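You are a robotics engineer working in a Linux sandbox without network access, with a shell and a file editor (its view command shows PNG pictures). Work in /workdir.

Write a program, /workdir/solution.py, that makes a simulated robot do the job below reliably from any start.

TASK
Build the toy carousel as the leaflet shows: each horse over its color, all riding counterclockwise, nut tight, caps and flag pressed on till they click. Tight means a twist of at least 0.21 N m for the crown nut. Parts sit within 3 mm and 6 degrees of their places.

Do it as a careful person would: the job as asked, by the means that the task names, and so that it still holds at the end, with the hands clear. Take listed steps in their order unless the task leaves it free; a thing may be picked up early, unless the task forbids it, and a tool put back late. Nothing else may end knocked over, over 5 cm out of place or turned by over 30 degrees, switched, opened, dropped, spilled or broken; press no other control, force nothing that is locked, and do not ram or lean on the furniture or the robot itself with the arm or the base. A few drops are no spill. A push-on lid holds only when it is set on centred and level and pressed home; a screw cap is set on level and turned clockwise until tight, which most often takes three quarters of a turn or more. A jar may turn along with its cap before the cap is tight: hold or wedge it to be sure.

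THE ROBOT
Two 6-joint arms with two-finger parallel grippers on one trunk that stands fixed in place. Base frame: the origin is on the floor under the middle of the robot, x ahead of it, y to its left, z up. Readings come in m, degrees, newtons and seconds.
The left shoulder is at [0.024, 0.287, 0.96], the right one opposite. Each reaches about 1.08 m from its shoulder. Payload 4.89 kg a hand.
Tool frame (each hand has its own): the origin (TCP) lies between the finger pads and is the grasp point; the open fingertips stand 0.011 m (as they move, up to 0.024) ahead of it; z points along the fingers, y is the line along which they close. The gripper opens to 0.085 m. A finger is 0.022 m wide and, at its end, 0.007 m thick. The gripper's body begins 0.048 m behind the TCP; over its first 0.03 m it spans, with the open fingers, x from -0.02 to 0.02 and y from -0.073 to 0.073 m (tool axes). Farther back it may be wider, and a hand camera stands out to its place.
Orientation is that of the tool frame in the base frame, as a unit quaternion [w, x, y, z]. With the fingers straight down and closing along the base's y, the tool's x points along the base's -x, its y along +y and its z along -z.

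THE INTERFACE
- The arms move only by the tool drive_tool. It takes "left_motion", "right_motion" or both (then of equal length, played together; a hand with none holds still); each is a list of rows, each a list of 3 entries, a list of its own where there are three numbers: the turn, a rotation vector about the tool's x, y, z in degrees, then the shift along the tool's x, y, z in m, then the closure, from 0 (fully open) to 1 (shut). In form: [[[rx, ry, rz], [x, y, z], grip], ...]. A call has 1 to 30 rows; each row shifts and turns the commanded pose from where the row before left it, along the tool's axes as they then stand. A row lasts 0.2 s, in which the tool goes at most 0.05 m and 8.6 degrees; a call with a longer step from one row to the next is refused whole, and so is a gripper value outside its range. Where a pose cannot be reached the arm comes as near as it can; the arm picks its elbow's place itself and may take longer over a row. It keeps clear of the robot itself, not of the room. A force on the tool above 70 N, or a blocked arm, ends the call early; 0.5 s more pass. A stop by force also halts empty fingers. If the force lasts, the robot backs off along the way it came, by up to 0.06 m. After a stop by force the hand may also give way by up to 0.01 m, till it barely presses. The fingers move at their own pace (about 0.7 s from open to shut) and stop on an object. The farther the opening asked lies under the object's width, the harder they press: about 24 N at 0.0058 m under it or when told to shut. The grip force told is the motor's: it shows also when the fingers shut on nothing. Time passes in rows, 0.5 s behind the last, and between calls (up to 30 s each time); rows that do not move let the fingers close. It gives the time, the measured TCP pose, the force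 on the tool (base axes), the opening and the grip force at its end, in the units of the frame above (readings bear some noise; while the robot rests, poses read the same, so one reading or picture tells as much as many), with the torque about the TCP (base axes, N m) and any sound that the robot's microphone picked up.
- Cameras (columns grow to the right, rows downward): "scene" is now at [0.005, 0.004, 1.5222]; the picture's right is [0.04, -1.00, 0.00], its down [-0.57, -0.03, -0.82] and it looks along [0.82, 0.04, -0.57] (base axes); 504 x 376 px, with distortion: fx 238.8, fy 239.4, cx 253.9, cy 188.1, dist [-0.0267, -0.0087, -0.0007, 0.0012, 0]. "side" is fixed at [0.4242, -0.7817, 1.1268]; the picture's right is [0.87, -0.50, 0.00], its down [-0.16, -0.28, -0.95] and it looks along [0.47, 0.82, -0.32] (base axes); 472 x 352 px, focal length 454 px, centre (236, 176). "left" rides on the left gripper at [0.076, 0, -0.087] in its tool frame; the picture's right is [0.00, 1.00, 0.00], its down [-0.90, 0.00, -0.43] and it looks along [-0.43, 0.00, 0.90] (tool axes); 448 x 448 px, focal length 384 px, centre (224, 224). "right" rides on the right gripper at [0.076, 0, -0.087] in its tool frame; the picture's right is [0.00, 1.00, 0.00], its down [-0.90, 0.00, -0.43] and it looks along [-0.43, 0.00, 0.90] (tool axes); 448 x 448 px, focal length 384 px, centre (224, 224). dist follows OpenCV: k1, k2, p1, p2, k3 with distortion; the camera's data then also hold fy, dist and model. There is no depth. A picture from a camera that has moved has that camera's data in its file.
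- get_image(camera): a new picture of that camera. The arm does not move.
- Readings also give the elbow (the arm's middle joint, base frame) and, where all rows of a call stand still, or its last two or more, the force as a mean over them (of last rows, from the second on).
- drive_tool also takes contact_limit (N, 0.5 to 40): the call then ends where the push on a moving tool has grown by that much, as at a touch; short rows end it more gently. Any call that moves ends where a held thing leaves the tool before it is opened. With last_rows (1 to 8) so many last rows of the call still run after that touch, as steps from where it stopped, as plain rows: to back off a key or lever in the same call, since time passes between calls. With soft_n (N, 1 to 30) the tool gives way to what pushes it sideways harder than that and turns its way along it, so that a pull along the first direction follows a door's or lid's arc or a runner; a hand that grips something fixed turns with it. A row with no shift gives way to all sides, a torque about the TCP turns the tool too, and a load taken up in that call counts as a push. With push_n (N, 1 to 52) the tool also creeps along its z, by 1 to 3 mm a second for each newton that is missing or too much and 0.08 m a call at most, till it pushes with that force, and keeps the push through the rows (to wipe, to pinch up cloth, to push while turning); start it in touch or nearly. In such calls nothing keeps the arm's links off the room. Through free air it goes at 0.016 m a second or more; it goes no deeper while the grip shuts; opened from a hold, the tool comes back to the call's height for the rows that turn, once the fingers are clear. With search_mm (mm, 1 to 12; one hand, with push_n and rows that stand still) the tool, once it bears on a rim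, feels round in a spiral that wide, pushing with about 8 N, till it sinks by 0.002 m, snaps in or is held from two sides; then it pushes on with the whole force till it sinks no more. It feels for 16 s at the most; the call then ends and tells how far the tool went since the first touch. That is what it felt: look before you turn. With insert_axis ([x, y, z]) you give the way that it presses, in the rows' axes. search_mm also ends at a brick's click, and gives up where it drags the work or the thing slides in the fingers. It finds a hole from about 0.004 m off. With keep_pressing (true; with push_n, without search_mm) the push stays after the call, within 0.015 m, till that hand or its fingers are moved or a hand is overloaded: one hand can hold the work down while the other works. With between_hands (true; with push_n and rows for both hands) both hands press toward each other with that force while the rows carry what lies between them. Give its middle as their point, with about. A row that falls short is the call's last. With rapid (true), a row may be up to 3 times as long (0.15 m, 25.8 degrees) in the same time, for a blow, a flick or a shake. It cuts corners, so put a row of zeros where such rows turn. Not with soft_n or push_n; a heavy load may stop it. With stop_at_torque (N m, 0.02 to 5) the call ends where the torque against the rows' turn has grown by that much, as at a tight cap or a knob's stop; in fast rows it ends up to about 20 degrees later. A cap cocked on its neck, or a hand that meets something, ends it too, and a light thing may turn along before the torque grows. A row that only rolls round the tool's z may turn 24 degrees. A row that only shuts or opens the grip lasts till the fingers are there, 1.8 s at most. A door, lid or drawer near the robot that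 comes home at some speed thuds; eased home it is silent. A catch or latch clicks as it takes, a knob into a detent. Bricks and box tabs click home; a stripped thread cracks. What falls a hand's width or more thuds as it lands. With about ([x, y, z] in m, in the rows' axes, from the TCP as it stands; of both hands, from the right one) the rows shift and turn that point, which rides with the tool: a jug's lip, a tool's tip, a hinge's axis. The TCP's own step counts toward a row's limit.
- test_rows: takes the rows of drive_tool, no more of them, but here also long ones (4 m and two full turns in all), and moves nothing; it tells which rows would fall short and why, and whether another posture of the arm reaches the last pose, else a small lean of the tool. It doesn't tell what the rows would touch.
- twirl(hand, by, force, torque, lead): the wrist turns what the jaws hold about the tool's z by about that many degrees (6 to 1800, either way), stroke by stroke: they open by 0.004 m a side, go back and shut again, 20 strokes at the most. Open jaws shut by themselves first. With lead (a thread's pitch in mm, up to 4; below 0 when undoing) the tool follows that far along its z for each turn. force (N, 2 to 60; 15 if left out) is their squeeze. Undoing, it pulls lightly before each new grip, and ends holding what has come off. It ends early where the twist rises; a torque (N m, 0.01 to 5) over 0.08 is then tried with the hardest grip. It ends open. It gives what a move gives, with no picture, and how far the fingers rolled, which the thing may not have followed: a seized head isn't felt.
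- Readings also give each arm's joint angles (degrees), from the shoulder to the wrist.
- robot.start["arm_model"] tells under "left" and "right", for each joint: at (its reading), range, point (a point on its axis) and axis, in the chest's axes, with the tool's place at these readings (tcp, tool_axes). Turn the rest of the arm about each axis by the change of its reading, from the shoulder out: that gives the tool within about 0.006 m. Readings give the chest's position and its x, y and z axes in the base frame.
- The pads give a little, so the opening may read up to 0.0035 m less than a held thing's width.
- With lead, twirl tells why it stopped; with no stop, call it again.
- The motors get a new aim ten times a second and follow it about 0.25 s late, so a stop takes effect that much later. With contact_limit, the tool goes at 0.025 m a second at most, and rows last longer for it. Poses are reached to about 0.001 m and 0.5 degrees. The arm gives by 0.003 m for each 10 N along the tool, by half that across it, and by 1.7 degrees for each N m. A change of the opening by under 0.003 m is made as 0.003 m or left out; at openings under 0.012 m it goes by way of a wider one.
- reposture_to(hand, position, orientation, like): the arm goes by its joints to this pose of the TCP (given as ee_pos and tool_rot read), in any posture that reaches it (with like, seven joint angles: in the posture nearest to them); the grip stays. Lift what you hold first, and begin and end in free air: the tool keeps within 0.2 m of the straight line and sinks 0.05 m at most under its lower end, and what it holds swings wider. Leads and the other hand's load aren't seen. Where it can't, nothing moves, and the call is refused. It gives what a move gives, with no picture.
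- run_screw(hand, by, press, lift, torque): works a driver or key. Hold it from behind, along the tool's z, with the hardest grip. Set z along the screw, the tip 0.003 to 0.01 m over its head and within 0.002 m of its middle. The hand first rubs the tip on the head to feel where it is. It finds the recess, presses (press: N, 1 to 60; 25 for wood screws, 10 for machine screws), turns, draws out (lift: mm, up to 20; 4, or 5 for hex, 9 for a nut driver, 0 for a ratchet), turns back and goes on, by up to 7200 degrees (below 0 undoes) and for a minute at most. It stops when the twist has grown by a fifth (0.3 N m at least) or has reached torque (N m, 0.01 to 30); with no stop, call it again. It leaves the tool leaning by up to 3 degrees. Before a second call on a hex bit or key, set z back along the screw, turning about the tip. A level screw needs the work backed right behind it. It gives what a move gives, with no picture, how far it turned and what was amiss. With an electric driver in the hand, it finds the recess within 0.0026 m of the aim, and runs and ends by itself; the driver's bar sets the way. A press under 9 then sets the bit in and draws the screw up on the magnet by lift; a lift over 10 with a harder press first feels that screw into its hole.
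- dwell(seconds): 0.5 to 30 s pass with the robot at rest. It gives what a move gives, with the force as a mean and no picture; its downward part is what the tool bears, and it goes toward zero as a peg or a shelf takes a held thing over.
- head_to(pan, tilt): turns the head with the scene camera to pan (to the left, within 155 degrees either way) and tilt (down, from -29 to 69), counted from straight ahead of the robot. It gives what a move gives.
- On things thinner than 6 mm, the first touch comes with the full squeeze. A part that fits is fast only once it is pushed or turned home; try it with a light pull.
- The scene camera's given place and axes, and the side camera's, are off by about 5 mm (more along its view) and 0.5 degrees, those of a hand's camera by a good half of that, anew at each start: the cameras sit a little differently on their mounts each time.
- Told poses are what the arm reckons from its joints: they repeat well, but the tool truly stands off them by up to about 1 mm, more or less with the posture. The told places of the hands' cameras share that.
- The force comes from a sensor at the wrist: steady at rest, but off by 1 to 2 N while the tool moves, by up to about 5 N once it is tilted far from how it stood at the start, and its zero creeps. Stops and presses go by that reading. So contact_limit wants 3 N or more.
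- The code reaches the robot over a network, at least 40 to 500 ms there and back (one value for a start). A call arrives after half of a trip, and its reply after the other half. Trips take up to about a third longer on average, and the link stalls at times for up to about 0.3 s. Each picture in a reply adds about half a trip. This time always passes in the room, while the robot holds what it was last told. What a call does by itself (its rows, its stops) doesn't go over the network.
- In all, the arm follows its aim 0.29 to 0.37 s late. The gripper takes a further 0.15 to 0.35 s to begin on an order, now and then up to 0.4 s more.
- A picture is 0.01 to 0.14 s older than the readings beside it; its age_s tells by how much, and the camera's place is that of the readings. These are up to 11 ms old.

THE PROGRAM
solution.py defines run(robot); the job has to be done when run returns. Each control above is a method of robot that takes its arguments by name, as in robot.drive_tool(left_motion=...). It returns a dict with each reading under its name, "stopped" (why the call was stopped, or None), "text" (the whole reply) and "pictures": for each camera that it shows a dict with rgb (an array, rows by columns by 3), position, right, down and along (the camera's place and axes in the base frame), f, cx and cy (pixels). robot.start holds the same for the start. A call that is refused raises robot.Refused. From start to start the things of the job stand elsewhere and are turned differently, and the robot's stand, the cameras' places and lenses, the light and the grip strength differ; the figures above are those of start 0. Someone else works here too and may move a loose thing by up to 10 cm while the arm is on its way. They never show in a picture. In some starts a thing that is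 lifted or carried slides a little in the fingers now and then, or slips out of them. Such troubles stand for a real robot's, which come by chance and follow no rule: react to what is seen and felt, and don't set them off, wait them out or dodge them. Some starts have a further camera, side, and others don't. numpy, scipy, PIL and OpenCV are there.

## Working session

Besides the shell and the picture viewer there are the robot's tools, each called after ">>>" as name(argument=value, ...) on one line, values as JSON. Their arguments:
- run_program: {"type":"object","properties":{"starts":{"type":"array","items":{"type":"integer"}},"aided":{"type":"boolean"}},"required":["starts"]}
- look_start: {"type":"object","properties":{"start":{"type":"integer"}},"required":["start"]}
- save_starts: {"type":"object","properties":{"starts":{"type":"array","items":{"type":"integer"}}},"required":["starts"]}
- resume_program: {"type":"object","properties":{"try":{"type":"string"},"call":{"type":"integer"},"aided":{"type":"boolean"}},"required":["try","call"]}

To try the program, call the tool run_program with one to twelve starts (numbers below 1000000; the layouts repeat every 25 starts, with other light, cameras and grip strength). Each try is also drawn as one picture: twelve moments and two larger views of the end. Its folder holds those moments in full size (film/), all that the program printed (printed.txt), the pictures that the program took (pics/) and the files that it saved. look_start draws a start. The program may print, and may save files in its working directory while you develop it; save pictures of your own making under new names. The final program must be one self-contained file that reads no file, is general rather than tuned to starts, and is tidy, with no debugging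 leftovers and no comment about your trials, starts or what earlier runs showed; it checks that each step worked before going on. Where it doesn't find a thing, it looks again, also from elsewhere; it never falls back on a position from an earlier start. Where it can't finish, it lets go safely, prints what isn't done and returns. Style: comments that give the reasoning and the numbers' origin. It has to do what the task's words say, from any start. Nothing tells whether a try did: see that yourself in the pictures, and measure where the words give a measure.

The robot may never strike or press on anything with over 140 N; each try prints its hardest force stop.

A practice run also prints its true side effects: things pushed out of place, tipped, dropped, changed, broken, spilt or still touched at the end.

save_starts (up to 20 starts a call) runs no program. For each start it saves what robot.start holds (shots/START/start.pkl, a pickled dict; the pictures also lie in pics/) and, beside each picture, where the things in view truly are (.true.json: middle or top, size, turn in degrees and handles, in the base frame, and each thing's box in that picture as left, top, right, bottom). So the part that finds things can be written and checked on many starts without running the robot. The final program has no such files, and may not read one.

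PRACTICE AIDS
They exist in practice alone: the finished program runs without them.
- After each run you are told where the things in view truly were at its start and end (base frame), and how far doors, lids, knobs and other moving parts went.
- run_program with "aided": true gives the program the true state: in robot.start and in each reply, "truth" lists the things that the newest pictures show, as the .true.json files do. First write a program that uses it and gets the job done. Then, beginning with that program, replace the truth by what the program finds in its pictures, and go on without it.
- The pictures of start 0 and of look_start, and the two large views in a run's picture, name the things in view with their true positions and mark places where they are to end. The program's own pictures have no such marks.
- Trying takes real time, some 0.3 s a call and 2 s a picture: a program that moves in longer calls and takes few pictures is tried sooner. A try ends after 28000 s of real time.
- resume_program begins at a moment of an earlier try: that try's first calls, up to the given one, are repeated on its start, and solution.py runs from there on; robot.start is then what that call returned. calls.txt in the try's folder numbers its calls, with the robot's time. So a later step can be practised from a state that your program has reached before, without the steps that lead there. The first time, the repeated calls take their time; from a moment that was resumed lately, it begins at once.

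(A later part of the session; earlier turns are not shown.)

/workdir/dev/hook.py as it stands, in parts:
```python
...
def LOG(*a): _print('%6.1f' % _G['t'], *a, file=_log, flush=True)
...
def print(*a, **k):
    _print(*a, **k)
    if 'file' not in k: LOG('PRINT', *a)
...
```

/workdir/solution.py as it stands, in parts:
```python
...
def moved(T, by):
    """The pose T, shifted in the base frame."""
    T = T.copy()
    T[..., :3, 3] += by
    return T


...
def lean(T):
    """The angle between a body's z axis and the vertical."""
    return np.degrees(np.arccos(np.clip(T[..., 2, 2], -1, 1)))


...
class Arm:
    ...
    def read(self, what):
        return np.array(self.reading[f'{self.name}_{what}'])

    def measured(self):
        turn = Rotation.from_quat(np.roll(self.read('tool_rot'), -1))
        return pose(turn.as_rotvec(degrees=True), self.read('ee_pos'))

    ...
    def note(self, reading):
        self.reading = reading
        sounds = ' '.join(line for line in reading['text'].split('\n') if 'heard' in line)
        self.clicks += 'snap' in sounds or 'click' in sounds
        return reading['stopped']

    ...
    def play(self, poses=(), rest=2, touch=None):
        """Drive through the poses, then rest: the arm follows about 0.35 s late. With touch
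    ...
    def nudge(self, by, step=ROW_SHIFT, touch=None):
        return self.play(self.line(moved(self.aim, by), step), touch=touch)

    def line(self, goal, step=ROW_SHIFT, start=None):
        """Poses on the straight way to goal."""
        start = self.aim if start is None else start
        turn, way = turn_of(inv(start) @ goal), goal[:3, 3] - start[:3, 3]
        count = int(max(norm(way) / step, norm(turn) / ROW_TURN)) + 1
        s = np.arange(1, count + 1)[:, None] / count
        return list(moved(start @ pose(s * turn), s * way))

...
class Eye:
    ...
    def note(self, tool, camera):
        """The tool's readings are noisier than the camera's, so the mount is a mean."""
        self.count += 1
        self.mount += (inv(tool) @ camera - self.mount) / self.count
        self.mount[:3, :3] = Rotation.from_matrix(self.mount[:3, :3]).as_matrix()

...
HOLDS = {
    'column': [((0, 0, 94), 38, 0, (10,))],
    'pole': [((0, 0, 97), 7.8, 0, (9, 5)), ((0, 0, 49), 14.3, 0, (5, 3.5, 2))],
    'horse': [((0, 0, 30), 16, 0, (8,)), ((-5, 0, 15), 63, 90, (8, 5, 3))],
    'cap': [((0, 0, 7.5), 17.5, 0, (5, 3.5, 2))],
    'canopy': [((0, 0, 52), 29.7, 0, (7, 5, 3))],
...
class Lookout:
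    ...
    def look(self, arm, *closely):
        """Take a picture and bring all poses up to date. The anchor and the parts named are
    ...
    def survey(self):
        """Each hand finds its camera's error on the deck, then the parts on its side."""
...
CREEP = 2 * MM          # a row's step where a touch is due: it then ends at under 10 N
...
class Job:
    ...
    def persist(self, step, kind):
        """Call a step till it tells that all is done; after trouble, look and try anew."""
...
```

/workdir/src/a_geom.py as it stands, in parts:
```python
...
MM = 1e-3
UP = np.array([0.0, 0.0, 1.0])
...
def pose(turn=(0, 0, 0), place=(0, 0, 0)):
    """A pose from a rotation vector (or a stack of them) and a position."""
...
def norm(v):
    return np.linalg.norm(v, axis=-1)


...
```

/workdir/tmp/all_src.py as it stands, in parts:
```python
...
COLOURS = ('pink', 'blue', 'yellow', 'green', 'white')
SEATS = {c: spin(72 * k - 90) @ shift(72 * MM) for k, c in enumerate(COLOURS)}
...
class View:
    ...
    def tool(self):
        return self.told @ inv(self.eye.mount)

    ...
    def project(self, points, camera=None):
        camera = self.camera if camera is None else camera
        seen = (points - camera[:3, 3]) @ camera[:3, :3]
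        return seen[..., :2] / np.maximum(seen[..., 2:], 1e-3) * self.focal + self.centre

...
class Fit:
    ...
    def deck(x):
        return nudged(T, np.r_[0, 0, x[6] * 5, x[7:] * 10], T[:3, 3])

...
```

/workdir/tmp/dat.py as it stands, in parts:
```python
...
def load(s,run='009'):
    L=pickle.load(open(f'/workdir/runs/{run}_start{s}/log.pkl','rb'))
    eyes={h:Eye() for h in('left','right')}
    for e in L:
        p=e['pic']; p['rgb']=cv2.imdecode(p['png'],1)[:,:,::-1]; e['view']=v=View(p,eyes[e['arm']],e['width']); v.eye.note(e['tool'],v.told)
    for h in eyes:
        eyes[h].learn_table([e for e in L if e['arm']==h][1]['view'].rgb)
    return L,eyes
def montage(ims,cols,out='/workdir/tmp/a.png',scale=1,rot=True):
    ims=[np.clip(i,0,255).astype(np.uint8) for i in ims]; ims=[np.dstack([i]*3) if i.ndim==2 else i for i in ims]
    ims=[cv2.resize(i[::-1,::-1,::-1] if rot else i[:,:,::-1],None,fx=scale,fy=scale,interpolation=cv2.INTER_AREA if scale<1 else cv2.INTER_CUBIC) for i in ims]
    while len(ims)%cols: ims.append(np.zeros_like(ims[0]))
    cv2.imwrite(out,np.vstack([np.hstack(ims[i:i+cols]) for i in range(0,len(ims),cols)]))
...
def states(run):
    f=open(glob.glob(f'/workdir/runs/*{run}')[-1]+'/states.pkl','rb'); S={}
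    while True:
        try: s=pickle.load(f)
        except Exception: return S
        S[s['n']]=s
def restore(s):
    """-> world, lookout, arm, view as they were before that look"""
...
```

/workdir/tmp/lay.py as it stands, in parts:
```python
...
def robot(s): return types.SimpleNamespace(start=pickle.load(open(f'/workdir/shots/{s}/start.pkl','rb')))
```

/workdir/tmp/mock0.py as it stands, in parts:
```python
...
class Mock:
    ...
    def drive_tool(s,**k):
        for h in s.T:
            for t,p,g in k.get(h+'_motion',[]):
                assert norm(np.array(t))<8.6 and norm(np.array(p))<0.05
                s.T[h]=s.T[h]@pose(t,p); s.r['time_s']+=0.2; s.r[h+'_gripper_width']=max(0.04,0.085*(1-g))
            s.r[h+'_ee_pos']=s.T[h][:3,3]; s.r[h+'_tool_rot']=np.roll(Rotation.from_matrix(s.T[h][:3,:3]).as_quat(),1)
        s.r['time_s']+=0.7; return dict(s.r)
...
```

```bash
cd /workdir/runs/012_start28; grep -v "  found" dev.txt | sed -n '227,238p;264,316p' | grep -v "wiggle" | sed 's/ t[0-9][0-9]*//g; s/  */ /g' | cut -c1-250
```

```text
1329.0 PLAN cap yellow left cost 2.1 tilt 0/0 2.3s
1340.2 look#86 l c569 0.3s deck s1.00 h0.24 n37 d[0. 0. 0.] l0.0 E[-0.1 0.4 1. ] y-0 ; cap s1.00 h1.00 n53 d[ 0.7 -0.2 0. ] l0.0 E[ 0.6 -0.3 0.5]
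1347.7 picked w16.6
1353.2 look#87 l c574 0.4s *cap@yellow s1.00 h0.67 n29 d[ 0.5 -0.1 -1.9] l0.7 E[ 0.1 -1. 2.5] ; deck s0.99 h0.56 n114 d[ 0.3 -0.3 0.1] l0.0 E[0.2 0.1 1. ] y-0 ; pole@yellow s0.42 h0.83 n5 d[ 0.3 -0.3 0.1] l1.0 E[-1.4 -2.8 2. ]
1356.2 look#88 l c576 0.3s *cap@yellow s0.99 h0.69 n31 d[-0. 0. 0.1] l0.6 E[-0. -0.9 1.7] ; deck s1.00 h0.47 n83 d[-0.1 -0.1 0.1] l0.0 E[ 0.1 -0. 1.1] y-0 ; pole@yellow s0.00 h0.00 n0 d[-0.1 -0.1 0.1] l1.0 E[-1.6 -2.9 2.1]
1360.7 down4 touch h 9.6 xy-entry [0.6 0.1] xy-seat [-0.1 -1.5] F [-0.7 0.4 2. ]
1365.7 down4 touch h 9.6 xy-entry [-0.4 1. ] xy-seat [-1.1 -0.6] F [-0.3 -0.1 1.9]
1370.8 down4 touch h 9.3 xy-entry [ 1.7 -0.9] xy-seat [ 1. -2.5] F [-0.8 -0.4 2.6]
1376.1 down4 touch h 9.3 xy-entry [0.6 2.3] xy-seat [-0.1 0.7] F [-0.7 0.2 2. ]
1381.2 down4 touch h 9.6 xy-entry [-0.2 -0.9] xy-seat [-0.9 -2.5] F [-0.3 0.8 1.4]
1386.1 down4 touch h 9.5 xy-entry [2.8 1.2] xy-seat [ 2.1 -0.4] F [-0.9 0.2 1.5]
1391.4 down4 touch h 9.5 xy-entry [-1.3 0.9] xy-seat [-2. -0.6] F [-1.5 0.7 2.1]
1520.9 down4 touch h 9.6 xy-entry [-0.5 2.9] xy-seat [-1.2 1.4] F [-1.2 -0.3 2.1]
1525.9 down4 touch h 9.5 xy-entry [ 0. -3.2] xy-seat [-0.7 -4.7] F [-1.2 -0.1 1.8]
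1530.1 PRINT Trouble: the cap does not go on
1530.1 PUT DOWN cap [650. 70. 740.3]
1535.6 look#93 l c679 0.3s *cap@yellow s1.00 h0.66 n33 d[-0.2 0. 0.2] l1.3 E[-0.8 -0.5 1.4] ; deck s1.00 h0.18 n21 d[0. 0. 0.] l0.0 E[0. 0. 1.2] y-0
1541.3 touch z 766.6 F [-0.7 0.2 1.8]
1543.1 PLAN cap yellow left cost 2.1 tilt 0/0 2.3s
1550.6 look#94 l c686 0.2s deck s0.58 h0.05 n7 d[0. 0. 0.] l0.0 E[0. 0. 1.2] y-0 ; cap s1.00 h1.00 n54 d[-0.2 0.1 0. ] l0.0 E[ 0.5 -0.1 -0.1]
1557.9 picked w16.6
1563.3 look#95 l c691 0.3s *cap@yellow s0.99 h0.67 n32 d[ 0.9 0.5 -2.3] l0.8 E[-0.6 0. 2.2] ; deck s1.00 h0.55 n117 d[ 0. 0.1 -0.2] l0.0 E[0. 0.2 0.9] y-0 ; pole@yellow s0.62 h0.93 n14 d[ 1.5 2.3 -0.1] l2.4 E[-0.1 -0.5 2.1]
1566.1 look#96 l c693 0.3s *cap@yellow s0.97 h0.66 n31 d[ 0.1 0. -0.2] l0.9 E[-0.6 -1.1 1.5] ; deck s1.00 h0.48 n95 d[ 0.2 -0.1 0. ] l0.0 E[0.2 0.1 0.9] y-0 ; pole@yellow s0.65 h1.00 n12 d[ 0.3 -0.1 0. ] l2.5 E[ 0.2 -0.6 2.1]
1568.9 look#97 l c695 0.3s *cap@yellow s0.97 h0.66 n31 d[-0.1 0. 0.2] l0.7 E[-0.3 -0.9 1.8] ; deck s1.00 h0.45 n82 d[-0.2 0. 0.2] l0.0 E[0. 0.1 1.1] y-0 ; pole@yellow s0.12 h1.00 n3 d[-0.2 0. 0.2] l2.5 E[ 0. -0.5 2.2]
1574.4 down4 touch h 1.7 xy-entry [-0.1 -1.1] xy-seat [2.8 2.2] F [-0.9 -0.1 3.8]
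1577.9 look#98 l c700 0.3s deck s1.00 h0.55 n114 d[ 0.1 -0.2 -0.1] l0.0 E[ 0.1 -0.1 1. ] y-0 ; cap@yellow s1.00 h1.00 n52 d[1.6 2.9 2.1] l0.0 E[-0.7 -2.2 3.7]
1577.9 PRESS cap@yellow
1584.2 look#99 l c703 0.3s deck s0.97 h0.45 n61 d[ 0.3 0.3 -0. ] l0.0 E[0.4 0.2 1. ] y-0 ; cap@yellow s1.00 h1.00 n51 d[-0. 1.7 -1.3] l0.0 E[-0.7 -0.5 2.3]
1590.2 touch z 890.1 F [-0.1 -0.3 2.1]
1592.1 push z 889.8 F [-0.5 -0.1 4.3]
1594.1 push z 889.1 F [-0.9 -0.5 8.1]
1595.9 push z 887.8 F [-1. -0.7 11.7]
1597.7 push z 887.0 F [-0.7 -0.7 15.8]
1599.5 push z 886.7 F [-0.8 -0.6 19.7]
1601.4 push z 886.5 F [-1. -0.2 24.6]
1603.3 push z 886.3 F [-1.8 -0.1 29.1]
1605.2 push z 886.4 F [-2.9 -0.2 33.1]
1607.0 push z 886.3 F [-3.2 -0.3 38.9]
1609.3 PRINT Trouble: the cap did not click
1609.3 PRESS cap@yellow
1611.3 look#100 l c717 0.3s deck s0.92 h0.55 n70 d[-0.1 -0.3 -0. ] l0.0 E[ 0.3 -0.1 1. ] y-0 ; cap@yellow s1.00 h0.94 n45 d[ 1.3 -2.1 -1.4] l0.0 E[-1.5 -0.6 2.9]
1617.4 touch z 888.0 F [-0.6 -0.4 1.8]
1619.2 push z 887.8 F [-0.5 -0.6 4.5]
1621.1 push z 887.4 F [-0.7 -0.2 8.4]
1622.9 push z 887.2 F [-1.3 -0.3 12.9]
1624.8 | 723 drive_tool heard: snap
1624.8 push z 886.9 F [-1.7 0.1 19. ]
1626.9 PLAN cap green left cost 2.1 tilt 8/7 1.6s
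1636.7 look#101 l c728 0.2s deck s1.00 h0.53 n96 d[ 0. 0.1 -0. ] l0.0 E[ 0.3 -0. 1. ] y0 ; cap@yellow s1.00 h1.00 n54 d[ 0.5 -0.2 0. ] l0.8 E[ 0.5 -0.9 0.5]
1644.2 picked w16.3
1649.5 look#102 l c733 0.3s *cap@green s0.72 h0.74 n37 d[ 0.6 0.6 -1.7] l0.5 E[ 0.2 -0.8 2. ] ; deck s1.00 h0.27 n51 d[ 0.2 -0. -0.1] l0.0 E[ 0.5 -0. 0.8] y-0 ; pole@green s1.00 h0.96 n46 d[ 0.4 0.1 -0. ] l0.5 E[-0.3 0. 0.9]
1652.6 look#103 l c735 0.3s *cap@green s0.76 h0.73 n35 d[ 0.1 0. -0.2] l1.3 E[-0.1 -0.3 1.4] ; deck s1.00 h0.23 n42 d[0. 0. 0.] l0.0 E[ 0.5 -0. 0.8] y-0 ; pole@green s0.97 h0.96 n45 d[-0.4 0.1 0.2] l1.0 E[-0.7 0.1 1.2]
1655.1 look#104 l c737 0.3s *cap@green s0.77 h0.74 n37 d[ 0. 0. -0.] l1.6 E[-0.3 -0.3 1.5] ; deck s0.98 h0.23 n45 d[0. 0. 0.] l0.0 E[ 0.5 -0. 0.8] y-0 ; pole@green s0.99 h1.00 n43 d[-0.8 0.2 0.1] l2.0 E[-1.4 0.3 1.2]
1657.7 look#105 l c739 0.3s *cap@green s0.76 h0.72 n38 d[ 0.1 -0. -0.2] l1.5 E[-0.4 -0.1 1.7] ; deck s0.98 h0.25 n48 d[0. 0. 0.] l0.0 E[ 0.5 -0. 0.8] y-0 ; pole@green s0.94 h1.00 n43 d[-0.2 0.2 0.1] l2.4 E[-1.6 0.5 1.3]
1662.3 down4 touch h 9.5 xy-entry [-0.1 -0.5] xy-seat [-3.9 0.6] F [-0.2 -0.6 1.9]
1667.4 down4 touch h 9.8 xy-entry [-1.1 0.4] xy-seat [-4.9 1.5] F [ 0.6 -0.1 2.3]
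1673.3 down4 touch h 2.1 xy-entry [ 0.9 -1.6] xy-seat [-2.9 -0.5] F [-0.4 -0.2 2.4]
1676.8 look#106 l c750 0.3s deck s0.96 h0.27 n53 d[-0.2 0.1 -0. ] l0.0 E[0.4 0.1 0.8] y-0 ; cap@green s1.00 h1.00 n59 d[-3. 0.4 -0.3] l0.0 E[-1. -0.6 1.5]
1676.8 PRESS cap@green
1681.5 look#107 l c753 0.3s deck s1.00 h0.52 n102 d[-0.2 -0. 0.2] l0.0 E[0.2 0. 1. ] y-0 ; cap@green s1.00 h1.00 n52 d[-0.3 -0.1 0.6] l0.0 E[-1.4 -0.7 2.1]
1687.4 touch z 891.6 F [-0.6 0.7 1.5]
1689.3 push z 891.4 F [-0.6 0.2 4.2]
1691.1 push z 891.1 F [-0.4 0.5 9.3]
1693.0 | 758 drive_tool heard: snap
1693.0 push z 890.0 F [-0.7 0.3 13.6]
```

```bash
cd /workdir; cat > tmp/t1.py <<'E'
from dat import *
for run in ('012_start27','012_start28'):
    S=states(run); last={}
    for n,s in S.items():
        if not s['truth']: continue
        d=[a for a in s['truth'] if 'deck' in a['name'] or 'base' in a['name'] or 'platform' in a['name']]
        if d: deck=d[0]
        if n<25: continue
        T=pose((0,0,deck['yaw']),deck['centre'])
        for a in s['truth']:
            if a['name']=='horse pole':
                for c in COLOURS:
                    o=np.array(a['centre'][:2])-(T@SEATS[c])[:2,3]
                    if norm(o)<0.006 and a['centre'][2]<0.81:
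                        k=(c,); v=o/MM
                        if c not in last or norm(last[c]-v)>0.35:
                            last[c]=v; print(run[-2:],n,'t%.0f'%s['t'],c,v,a['tilt'],'z%.1f'%(a['centre'][2]/MM), 'radial/tang',(SEATS[c][:2,:2].T@T[:2,:2].T@v))
    print(deck)
    e=pickle.load(open(f'/workdir/runs/{run}/end_scene.pkl','rb'))
    for a in e:
        if 'cap' in a['name'] or 'horse' in a['name']:
            o=[np.array(a['centre'][:2])-(T@SEATS[c])[:2,3] for c in COLOURS]; k=np.argmin(norm(np.array(o)))
            print(a['name'],COLOURS[k],(SEATS[COLOURS[k]][:2,:2].T@T[:2,:2].T@o[k])/MM,a['centre'][2],a['tilt'])
E
cd tmp; OMP_NUM_THREADS=1 python t1.py
```

```text
27 28 t175 blue [0.15 0.05] 0 z804.0 radial/tang [0.12 0.09]
27 32 t203 yellow [0.7  1.02] 0 z804.0 radial/tang [1.24 0.01]
27 36 t231 yellow [0.7  0.02] 0 z804.0 radial/tang [ 0.42 -0.56]
27 36 t231 pink [-0.26  0.99] 0 z804.0 radial/tang [-0.99 -0.24]
27 40 t257 green [0.33 0.5 ] 0 z804.0 radial/tang [ 0.2  -0.56]
27 44 t285 white [0.08 1.44] 0 z804.0 radial/tang [-0.54 -1.34]
27 52 t367 yellow [-0.3   0.02] 0 z804.0 radial/tang [-0.15  0.26]
27 52 t367 pink [0.74 0.99] 1 z804.0 radial/tang [-0.98  0.76]
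27 56 t403 yellow [0.7  1.02] 0 z804.0 radial/tang [1.24 0.01]
27 60 t441 white [ 0.08 -0.56] 1 z804.0 radial/tang [0.11 0.55]
27 60 t441 yellow [-0.3   1.02] 0 z804.0 radial/tang [0.67 0.83]
{'name': 'carousel deck', 'centre': [0.846, 0.045, 0.843], 'size': [0.212, 0.212, 0.206], 'yaw': 1.0, 'tilt': 0, 'foot_top_z': [0.74, 0.946]}
horse pole blue [0.12 0.09] 0.804 0
carousel horse pink [-0.96  1.76] 0.817 1
horse pole green [ 0.2  -0.56] 0.804 0
carousel horse pink [104.31 -41.08] 0.772 0
horse pole white [0.11 0.55] 0.804 1
carousel horse yellow [-0.15  0.26] 0.817 0
horse pole yellow [0.67 0.83] 0.804 0
carousel horse green [ 1.   -1.17] 0.816 0
horse pole pink [-0.98  0.76] 0.804 1
carousel horse white [0.43 1.5 ] 0.817 1
pole cap white [143.99  31.39] 0.748 0
pole cap pink [ 307.28 -216.65] 0.748 0
pole cap blue [105.68 -92.07] 0.748 0
28 30 t316 yellow [-0.76 -0.03] 0 z804.0 radial/tang [-0.69 -0.31]
28 35 t468 yellow [ 0.24 -0.03] 0 z804.0 radial/tang [0.24 0.06]
28 50 t910 green [-0.28 -0.16] 0 z804.0 radial/tang [-0.3   0.12]
28 54 t942 blue [ 0.02 -0.18] 0 z804.0 radial/tang [0.17 0.03]
28 58 t975 white [ 1.15 -0.06] 0 z804.0 radial/tang [-0.66 -0.95]
28 62 t1025 pink [0.86 0.42] 1 z804.0 radial/tang [-0.94 -0.2 ]
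28 63 t1038 pink [-0.14  0.42] 0 z804.0 radial/tang [ 0.03 -0.44]
28 66 t1068 yellow [1.24 1.97] 2 z804.0 radial/tang [0.41 2.29]
28 70 t1145 blue [ 1.02 -0.18] 0 z804.0 radial/tang [0.1  1.03]
28 74 t1198 white [0.15 0.94] 0 z804.0 radial/tang [ 0.72 -0.63]
28 74 t1198 blue [ 0.02 -0.18] 0 z804.0 radial/tang [0.17 0.03]
28 79 t1246 pink [0.86 0.42] 0 z804.0 radial/tang [-0.94 -0.2 ]
28 85 t1329 green [ 0.72 -0.16] 0 z804.0 radial/tang [ 0.34 -0.65]
28 85 t1329 white [ 0.15 -0.06] 0 z804.0 radial/tang [-0.13 -0.1 ]
28 100 t1611 yellow [2.24 0.97] 3 z804.0 radial/tang [1.72 1.74]
28 100 t1611 blue [ 1.02 -0.18] 0 z804.0 radial/tang [0.1  1.03]
28 106 t1677 yellow [2.24 1.97] 3 z804.0 radial/tang [1.34 2.67]
28 106 t1677 green [-0.28  0.84] 1 z804.0 radial/tang [0.47 0.76]
28 108 t1707 green [0.72 0.84] 0 z804.0 radial/tang [ 1.11 -0.01]
28 113 t1783 blue [1.02 0.82] 1 z804.0 radial/tang [-0.89  0.96]
28 116 t1846 blue [2.02 0.82] 2 z804.0 radial/tang [-0.96  1.96]
28 125 t1979 yellow [1.24 1.97] 3 z804.0 radial/tang [0.41 2.29]
28 132 t2043 blue [3.02 0.82] 3 z804.0 radial/tang [-1.03  2.96]
28 137 t2094 white [0.15 0.94] 0 z804.0 radial/tang [ 0.72 -0.63]
{'name': 'carousel deck', 'centre': [0.805, 0.09, 0.843], 'size': [0.212, 0.212, 0.206], 'yaw': -76.0, 'tilt': 0, 'foot_top_z': [0.74, 0.946]}
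horse pole pink [-0.94 -0.2 ] 0.804 0
carousel horse pink [-1.91  0.04] 0.816 0
horse pole yellow [0.41 2.29] 0.804 3
carousel horse blue [-2.1   3.89] 0.817 3
horse pole green [ 1.11 -0.01] 0.804 0
carousel horse yellow [0.97 3.6 ] 0.817 3
horse pole white [ 0.72 -0.63] 0.804 0
carousel horse green [ 0.34 -0.65] 0.816 0
horse pole blue [-1.03  2.96] 0.804 3
carousel horse white [ 0.72 -0.63] 0.816 0
pole cap yellow [1.52 4.9 ] 0.857 3
pole cap blue [-1.17  4.95] 0.857 3
pole cap green [ 1.11 -0.01] 0.857 0
```

```bash
cd /workdir/tmp; cat > t2.py <<'E'
from dat import *
S=states('012_start28'); ims=[]
for n in (27,34,53,87,88,103):
    w,lo,arm,v=restore(S[n]); p=arm.load; T=v.tool@arm.grasp
    c=v.project(T[:3,3]+(0.02*UP if p.kind=='pole' else -0.01*UP)); k=2.6
    A=np.array([[k,0,200-k*c[0]],[0,k,200-k*c[1]]]); ims.append(cv2.warpAffine(v.rgb,A,(400,400),flags=cv2.INTER_CUBIC))
montage(ims,3)
E
OMP_NUM_THREADS=1 python t2.py
```

```text
(no output)
```

View /workdir/tmp/a.png

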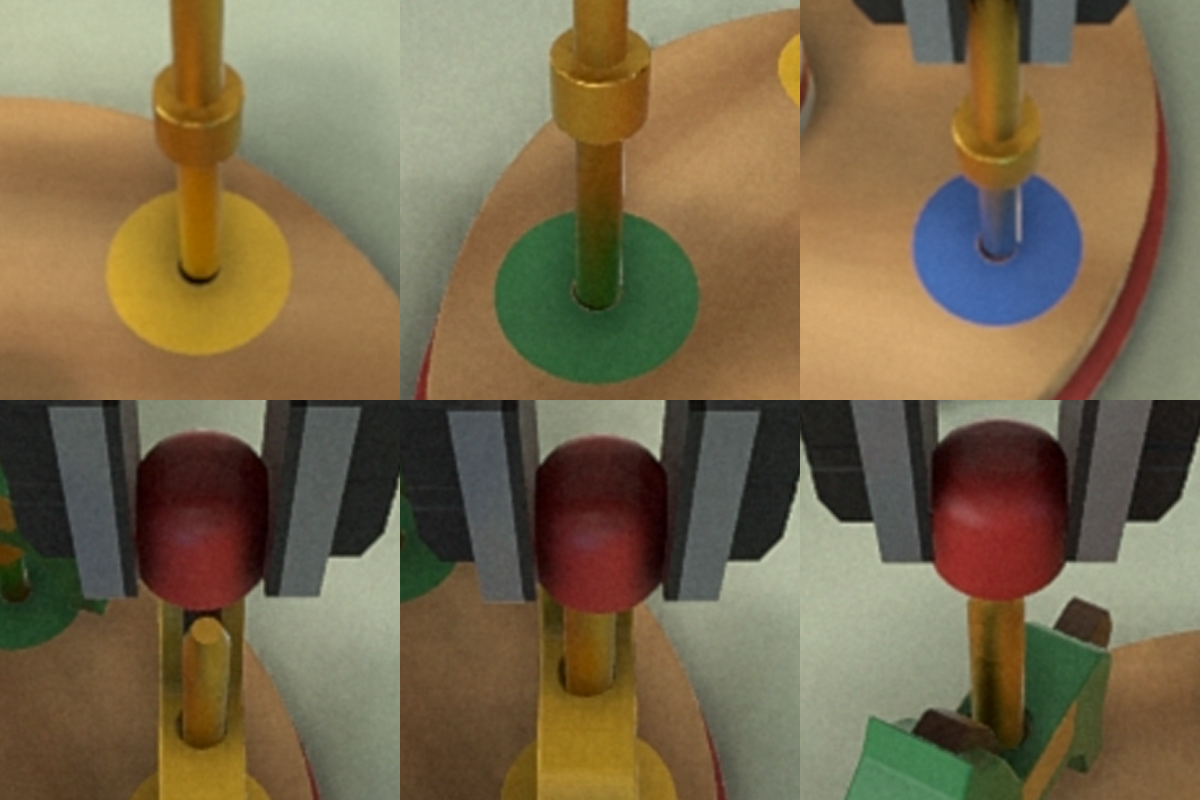

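```bash
cd /workdir/runs/012_start28; grep -v "  found" dev.txt | sed -n '365,416p' | grep -v "wiggle" | sed 's/ t[0-9][0-9]*//g; s/  */ /g; s/deck s[^;]*; //' | cut -c1-200; cd ../../tmp; cat > t2.py <<'E'
from dat import *
S=states('012_start28'); ims=[]
for n in sorted(S)[-9:-3]:
    w,lo,arm,v=restore(S[n]); ims.append(v.rgb)
    print(n,[(a['centre'],a['tilt']) for a in S[n]['truth'] if 'cap' in a['name']])
for n in (98,99,100,101): print(n,[(a['centre'],a['tilt']) for a in S[n]['truth'] if 'cap' in a['name']])
montage(ims,3,scale=0.9)
E
OMP_NUM_THREADS=1 python t2.py
```

```text
1920.2 PLAN cap blue right cost 2.1 tilt 0/0 1.4s
1926.9 look#121 r c890 0.1s cap s1.00 h1.00 n53 d[-0.1 -0.2 0. ] l0.0 E[ 0.3 -1.1 -0.1]
1934.1 picked w16.6
1937.9 look#122 r c895 0.4s *cap@blue s1.00 h0.63 n31 d[ 0.4 -0.3 -0.7] l0.1 E[ 0.1 -0.9 -0.3] ; pole@blue s0.90 h0.81 n44 d[2.5 0.5 0.1] l2.4 E[ 0.6 -0.4 0.3]
1940.9 look#123 r c897 0.3s *cap@blue s0.99 h0.61 n30 d[-0. -0. 0.1] l0.4 E[ 0.1 -1.5 -0.4] ; pole@blue s0.72 h0.87 n34 d[-0.7 0. 0.1] l1.9 E[-0.1 -0.3 0.4]
1943.5 look#124 r c899 0.4s *cap@blue s1.00 h0.63 n31 d[ 0.1 0. -0.1] l0.7 E[ 0.9 -1.6 0.1] ; pole@blue s0.67 h0.92 n34 d[-0.4 0.1 0.1] l1.8 E[-0.5 -0.2 0.5]
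1948.3 down4 touch h 9.4 xy-entry [-0. 0.1] xy-seat [0.9 3.1] F [-0.3 0.2 0.1]
1953.5 down4 touch h 9.4 xy-entry [-0.8 1.1] xy-seat [0.1 4.1] F [-0.2 0.2 0.5]
1958.6 down4 touch h 9.4 xy-entry [ 0.5 -0.9] xy-seat [1.4 2.1] F [-0.3 0.1 0.7]
1963.8 down4 touch h 9.5 xy-entry [-0.1 1.8] xy-seat [0.8 4.8] F [-0.2 0.4 0.9]
1969.2 down4 touch h 9.3 xy-entry [-1.6 -2.2] xy-seat [-0.7 0.8] F [-0.2 0.3 -0.2]
1975.2 down4 touch h 1.7 xy-entry [ 1.2 -1.2] xy-seat [2.1 1.8] F [-0.5 1.2 0.6]
1978.7 look#125 r c919 0.3s cap@blue s1.00 h1.00 n55 d[2.9 2.4 2. ] l0.0 E[-1. -0.2 2. ]
1978.7 PRESS cap@blue
1990.9 look#126 l c922 0.3s cap@blue s1.00 h1.00 n48 d[-1. 0.6 1.6] l0.0 E[-2. 0.4 3.6]
1996.9 touch z 891.8 F [-1.2 0.7 2.7]
1998.7 push z 891.6 F [-0.8 0.7 4.7]
2000.6 push z 891.3 F [-1.4 0.4 9.2]
2002.4 push z 890.5 F [-1.1 0.4 12.6]
2004.2 | 928 drive_tool heard: snap
2004.2 push z 889.7 F [-1.4 -0.1 16.2]
2006.4 PLAN cap white left cost 2.1 tilt 0/0 1.1s
2013.6 look#127 l c933 0.1s cap@blue s1.00 h1.00 n53 d[-0.2 0.3 0. ] l0.3 E[-145.2 -159.6 -108.5]
2021.0 picked w16.6
2025.4 look#128 l c938 0.3s *cap@white s0.98 h0.68 n32 d[-0.1 0.4 -1.7] l0.1 E[-83.6 5.3 40.6] ; pole@white s0.94 h0.98 n41 d[-0.9 -0.2 -0. ] l0.3 E[0. 0.2 1. ]
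2028.3 look#129 l c940 0.3s *cap@white s0.96 h0.70 n30 d[-0.1 0. 0.1] l1.0 E[-84.2 5.4 15.2] ; pole@white s1.00 h1.00 n31 d[-0.5 -0. -0.3] l0.8 E[-0.5 0.1 0.7]
2030.9 look#130 l c942 0.3s *cap@white s0.95 h0.69 n31 d[0. 0. 0.1] l0.7 E[-86. 4.2 15.3] ; pole@white s0.98 h0.96 n25 d[1.4 0.2 0.2] l0.7 E[1. 0.3 0.9]
2033.5 look#131 l c944 0.3s *cap@white s0.97 h0.67 n29 d[-0. 0. 0.2] l0.8 E[-82.6 6.2 16. ] ; pole@white s0.99 h0.97 n34 d[-0.2 -0.1 -0.1] l0.3 E[0.8 0.3 0.8]
2039.1 down4 touch h 1.1 xy-entry [ 0.1 -0.4] xy-seat [ 0.8 -0.2] F [-0.3 -0.4 2.4]
2042.6 look#132 l c949 0.3s cap@white s0.98 h1.00 n52 d[-0.4 0. 0.5] l0.0 E[-85.1 5.2 3.2]
2042.6 PRESS cap@white
2047.4 look#133 l c952 0.3s cap@white s1.00 h1.00 n52 d[-0.4 0.1 0.9] l0.0 E[-85.4 5.3 4. ]
2053.4 touch z 891.5 F [-0.7 0.1 2.1]
2055.4 push z 891.3 F [-0.3 0. 4.7]
2057.3 push z 891.3 F [-0.8 0.1 10.2]
2059.2 | 957 drive_tool heard: snap
2059.2 push z 890.0 F [-0.4 0.3 13.8]
2061.4 PLAN cap pink right cost 2.7 tilt 8/8 0.5s
2071.6 look#134 r c962 0.1s cap s1.00 h1.00 n51 d[0.1 0.1 0. ] l0.0 E[ -88.3 -247.4 -109.1]
2078.8 picked w17.8
2082.3 look#135 r c967 0.4s *cap@pink s0.82 h0.68 n40 d[-0.1 -0.6 -0. ] l0.2 E[-70.1 52.2 35.8] ; pole@pink s0.77 h0.96 n48 d[ 0.3 -0.5 -1. ] l0.7 E[-0.4 -0.7 1.6]
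2085.3 look#136 r c969 0.3s *cap@pink s0.98 h0.65 n34 d[-0.2 0. 0.4] l0.5 E[-69.5 52.2 13.7] ; pole@pink s0.71 h0.98 n44 d[0.3 0. 0.2] l0.6 E[-0.2 -0.6 1.8]
2090.9 down4 touch h 0.4 xy-entry [ 1.2 -0.1] xy-seat [ 0.4 -0.2] F [-0.8 0.5 0.2]
2094.5 look#137 r c974 0.3s cap@pink s0.98 h1.00 n47 d[-1.1 -0.2 1.9] l0.0 E[-70. 52.2 2.9]
2094.5 PRESS cap@pink
2105.8 look#138 l c977 0.3s cap@pink s0.97 h1.00 n58 d[-1.8 0.9 4.4] l0.0 E[-71.8 53. 7.3]
2112.2 PRINT Trouble: the cap was not felt
2112.2 PRESS cap@pink
2114.3 | 980 drive_tool heard: snap
2114.3 look#139 l c981 0.3s cap@pink s0.96 h1.00 n55 d[-0.3 0.1 1.1] l0.0 E[-72. 53.2 8.4]
2120.8 PRINT Trouble: the cap was not felt
2120.8 PRESS cap@pink
134 [([0.875, 0.067, 0.857], 3), ([0.805, 0.02, 0.857], 3), ([0.852, 0.146, 0.857], 0)]
135 [([0.875, 0.067, 0.857], 3), ([0.805, 0.02, 0.857], 3), ([0.852, 0.146, 0.857], 0)]
136 [([0.875, 0.067, 0.857], 3), ([0.805, 0.02, 0.857], 3), ([0.852, 0.146, 0.857], 0)]
137 [([0.875, 0.067, 0.857], 3), ([0.805, 0.02, 0.857], 3), ([0.852, 0.146, 0.857], 0)]
138 [([0.875, 0.067, 0.857], 3), ([0.805, 0.02, 0.857], 3), ([0.852, 0.146, 0.857], 0)]
139 [([0.875, 0.067, 0.857], 3), ([0.805, 0.02, 0.857], 3), ([0.852, 0.146, 0.857], 0)]
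98 [([0.874, 0.068, 0.859], 3), ([0.665, -0.281, 0.748], 0), ([0.651, 0.07, 0.748], 0)]
99 [([0.874, 0.068, 0.859], 3), ([0.665, -0.281, 0.748], 0), ([0.651, 0.07, 0.748], 0)]
100 [([0.876, 0.066, 0.857], 3), ([0.665, -0.281, 0.748], 0), ([0.651, 0.07, 0.748], 0)]
101 [([0.877, 0.065, 0.857], 3), ([0.665, -0.281, 0.748], 0), ([0.651, 0.07, 0.748], 0)]
```

View /workdir/tmp/a.png

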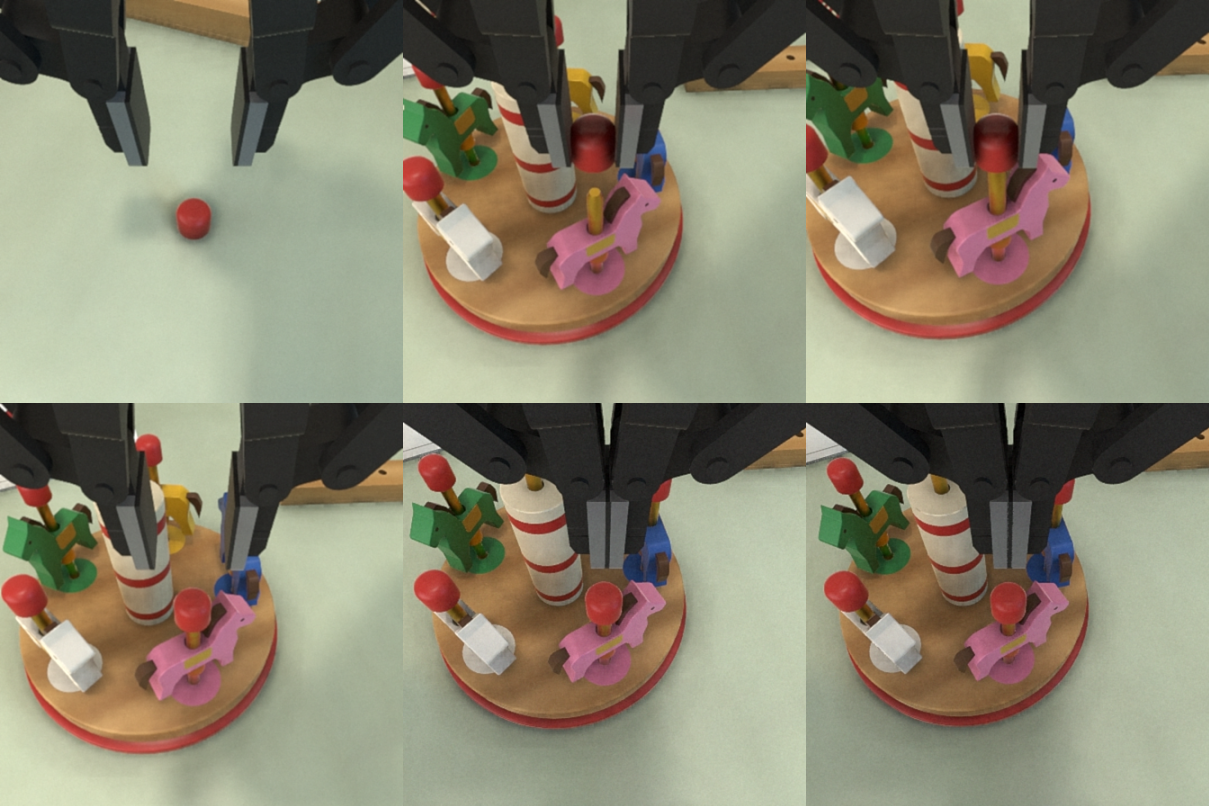

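```bash
cd /workdir; cat dev.sh build.sh; cat > dev/exp1.py <<'E'

HOLDS['pole'][0] = ((0, 0, 77), 7.8, 0, (17,))
_OFFS = iter([(1.8, 0), (0, 2.2), (-2.5, 0), (0, -1.2), (2, 2)] * 3)
_old_lower = Job.lower
def _lower(self, arm, seat, entry, tool):
    if arm.load.kind != 'pole': return _old_lower(self, arm, seat, entry, tool)
    here = (tool @ arm.grasp)[:3, 3]; off = next(_OFFS); y = arm.aim[:3, 1]
    offset = (off[0] * np.cross(y, UP) + off[1] * y) * MM
    start = moved(arm.aim, seat[:3, 3] - here + offset)
    arm.play([moved(start, (here[2] - seat[2, 3]) * UP)])
    def st(tag):
        T = arm.measured() @ arm.grasp
        LOG('   ', tag, off, 'h %.1f' % ((T[2, 3] - seat[2, 3]) / MM), (T[:2, 3] - seat[:2, 3]) / MM, 'F', arm.read('wrist_force'), 'lean %.1f' % lean(T)); return T[2, 3] - seat[2, 3]
    arm.play(arm.line(moved(start, -3 * MM * UP), CREEP), touch=4)
    if st('first') > 3 * MM:
        arm.note(self.robot.drive_tool(**{arm.name + '_motion': [[[0, 0, 0], [0, 0, 0], 1.0]] * 3}, push_n=10, search_mm=4, insert_axis=(-arm.aim[2, :3]).tolist()))
        arm.aim = arm.measured()
        h = st('search'); self.lookout.look(arm)
        if h > 3 * MM:
            arm.nudge(0.02 * UP); return False
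    return True
Job.lower = _lower
def _build(self):
    self.lookout.survey()
    self.persist(self.mount_next, 'column'); self.persist(self.mount_next, 'pole')
Job.build = _build
E
./build.sh src/[a-y]_*.py dev/hook.py dev/exp1.py; wc -l solution.py
```

```text
#!/bin/sh
cd /workdir; ./build.sh src/[a-y]_*.py dev/hook.py "$@"
#!/bin/sh
# usage: build.sh files... -> solution.py
cd /workdir; cat "$@" > solution.py; python -m pyflakes solution.py 2>/dev/null; python -c "import ast;ast.parse(open('solution.py').read())"; wc -l solution.py
2031 solution.py
2031 solution.py
```

>>> run_program(starts=[28,27], aided=true)

```text
start 28: the program ran to its end; ended at 542 s after 210 calls; force stops 0; side effects: none; picture: runs/013_start28/film.png
truly, at the start (base frame, m): carousel deck middle [0.807, 0.089, 0.843], turned -76.0 degrees; center column middle [0.693, 0.315, 0.792], turned -60.0 degrees; horse pole middle [0.937, -0.101, 0.799], turned 168.0 degrees; carousel horse middle [0.633, -0.065, 0.772], turned -65.0 degrees; horse pole middle [0.927, -0.148, 0.799], turned 168.0 degrees; carousel horse middle [0.745, -0.098, 0.772], turned -62.0 degrees; horse pole middle [0.916, -0.195, 0.799], turned 168.0 degrees; carousel horse middle [0.778, -0.188, 0.772], turned 130.0 degrees; horse pole middle [0.906, -0.241, 0.799], turned 168.0 degrees; carousel horse middle [0.823, -0.304, 0.772], turned -101.0 degrees; horse pole middle [0.896, -0.288, 0.799], turned 168.0 degrees; carousel horse middle [0.838, -0.201, 0.772], turned 93.0 degrees; striped canopy middle [0.856, 0.355, 0.768], turned -175.0 degrees; pole cap middle [0.596, 0.014, 0.748], turned -162.0 degrees; pole cap middle [0.665, -0.281, 0.748], turned 1.0 degrees; pole cap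 middle [0.604, 0.075, 0.748], turned 20.0 degrees
truly, at the end (base frame, m): carousel deck middle [0.805, 0.088, 0.843], turned -78.0 degrees; center column middle [0.805, 0.089, 0.822], turned -72.0 degrees; horse pole middle [0.768, 0.15, 0.804], turned -121.0 degrees; carousel horse middle [0.633, -0.065, 0.772], turned -65.0 degrees; horse pole middle [0.734, 0.073, 0.804], turned 131.0 degrees; carousel horse middle [0.745, -0.098, 0.772], turned -62.0 degrees; horse pole middle [0.798, 0.016, 0.804], turned -178.0 degrees; carousel horse middle [0.778, -0.188, 0.772], turned 130.0 degrees; horse pole middle [0.853, 0.142, 0.804], turned -172.0 degrees; carousel horse middle [0.823, -0.304, 0.772], turned -101.0 degrees; horse pole middle [0.871, 0.059, 0.804], turned -171.0 degrees; carousel horse middle [0.838, -0.201, 0.772], turned 93.0 degrees; striped canopy middle [0.856, 0.355, 0.768], turned -175.0 degrees; pole cap middle [0.596, 0.014, 0.748], turned -162.0 degrees; pole cap middle [0.665, -0.281, 0.748], turned 1.0 degrees; pole cap middle [0.604, 0.075, 0.748], turned 20.0 degrees
Trouble: the pole did not stay in its place
Trouble: the pole has to be taken in another way
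Not done: horse (5 of 5).
Not done: cap (5 of 5).
Not done: canopy (1 of 1).
Not done: nut (1 of 1).
Not done: flag (1 of 1).

start 27: the program ran to its end; ended at 467 s after 195 calls; force stops 0; side effects: none; picture: runs/013_start27/film.png
truly, at the start (base frame, m): carousel deck middle [0.848, 0.044, 0.843], turned 0.0 degrees; center column middle [0.651, 0.036, 0.792], turned 39.0 degrees; horse pole middle [0.928, -0.14, 0.799], turned 179.0 degrees; carousel horse middle [0.704, -0.144, 0.772], turned -106.0 degrees; horse pole middle [0.927, -0.188, 0.799], turned 179.0 degrees; carousel horse middle [0.808, -0.132, 0.772], turned -96.0 degrees; horse pole middle [0.926, -0.236, 0.799], turned 179.0 degrees; carousel horse middle [0.738, -0.263, 0.772], turned 76.0 degrees; horse pole middle [0.925, -0.284, 0.799], turned 179.0 degrees; carousel horse middle [0.803, -0.35, 0.772], turned -81.0 degrees; horse pole middle [0.924, -0.332, 0.799], turned 179.0 degrees; carousel horse middle [0.864, -0.293, 0.772], turned 69.0 degrees; striped canopy middle [0.827, 0.373, 0.768], turned 115.0 degrees; pole cap middle [0.652, -0.055, 0.748], turned -124.0 degrees; pole cap middle [0.636, -0.338, 0.748], turned -84.0 degrees; pole cap middle [0.989, -0.095, 0.748], turned 178.0 degrees
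truly, at the end (base frame, m): carousel deck middle [0.846, 0.046, 0.843], turned 1.0 degrees; center column middle [0.846, 0.046, 0.822], turned 34.0 degrees; horse pole middle [0.888, 0.105, 0.804], turned -175.0 degrees; carousel horse middle [0.704, -0.144, 0.772], turned -106.0 degrees; horse pole middle [0.803, 0.104, 0.804], turned -108.0 degrees; carousel horse middle [0.808, -0.132, 0.772], turned -96.0 degrees; horse pole middle [0.848, -0.026, 0.804], turned -148.0 degrees; carousel horse middle [0.738, -0.263, 0.772], turned 76.0 degrees; horse pole middle [0.915, 0.025, 0.804], turned -167.0 degrees; carousel horse middle [0.803, -0.35, 0.772], turned -81.0 degrees; horse pole middle [0.959, -0.331, 0.762], turned 23.0 degrees; carousel horse middle [0.864, -0.293, 0.772], turned 69.0 degrees; striped canopy middle [0.827, 0.373, 0.768], turned 115.0 degrees; pole cap middle [0.652, -0.055, 0.748], turned -124.0 degrees; pole cap middle [0.636, -0.338, 0.748], turned -84.0 degrees; pole cap middle [0.989, -0.095, 0.748], turned 178.0 degrees
Trouble: the pole does not get to its place as it is held
Trouble: the pole is not where it was
Trouble: no way was found to bring a pole to its place
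Trouble: no way was found to bring a pole to its place
Trouble: no way was found to bring a pole to its place
Trouble: no way was found to bring a pole to its place
Trouble: no way was found to bring a pole to its place
Trouble: no way was found to bring a pole to its place
Giving up: no way was found to bring a pole to its place
Not done: pole (1 of 5).
Not done: horse (5 of 5).
Not done: cap (5 of 5).
Not done: canopy (1 of 1).
Not done: nut (1 of 1).
Not done: flag (1 of 1).
```

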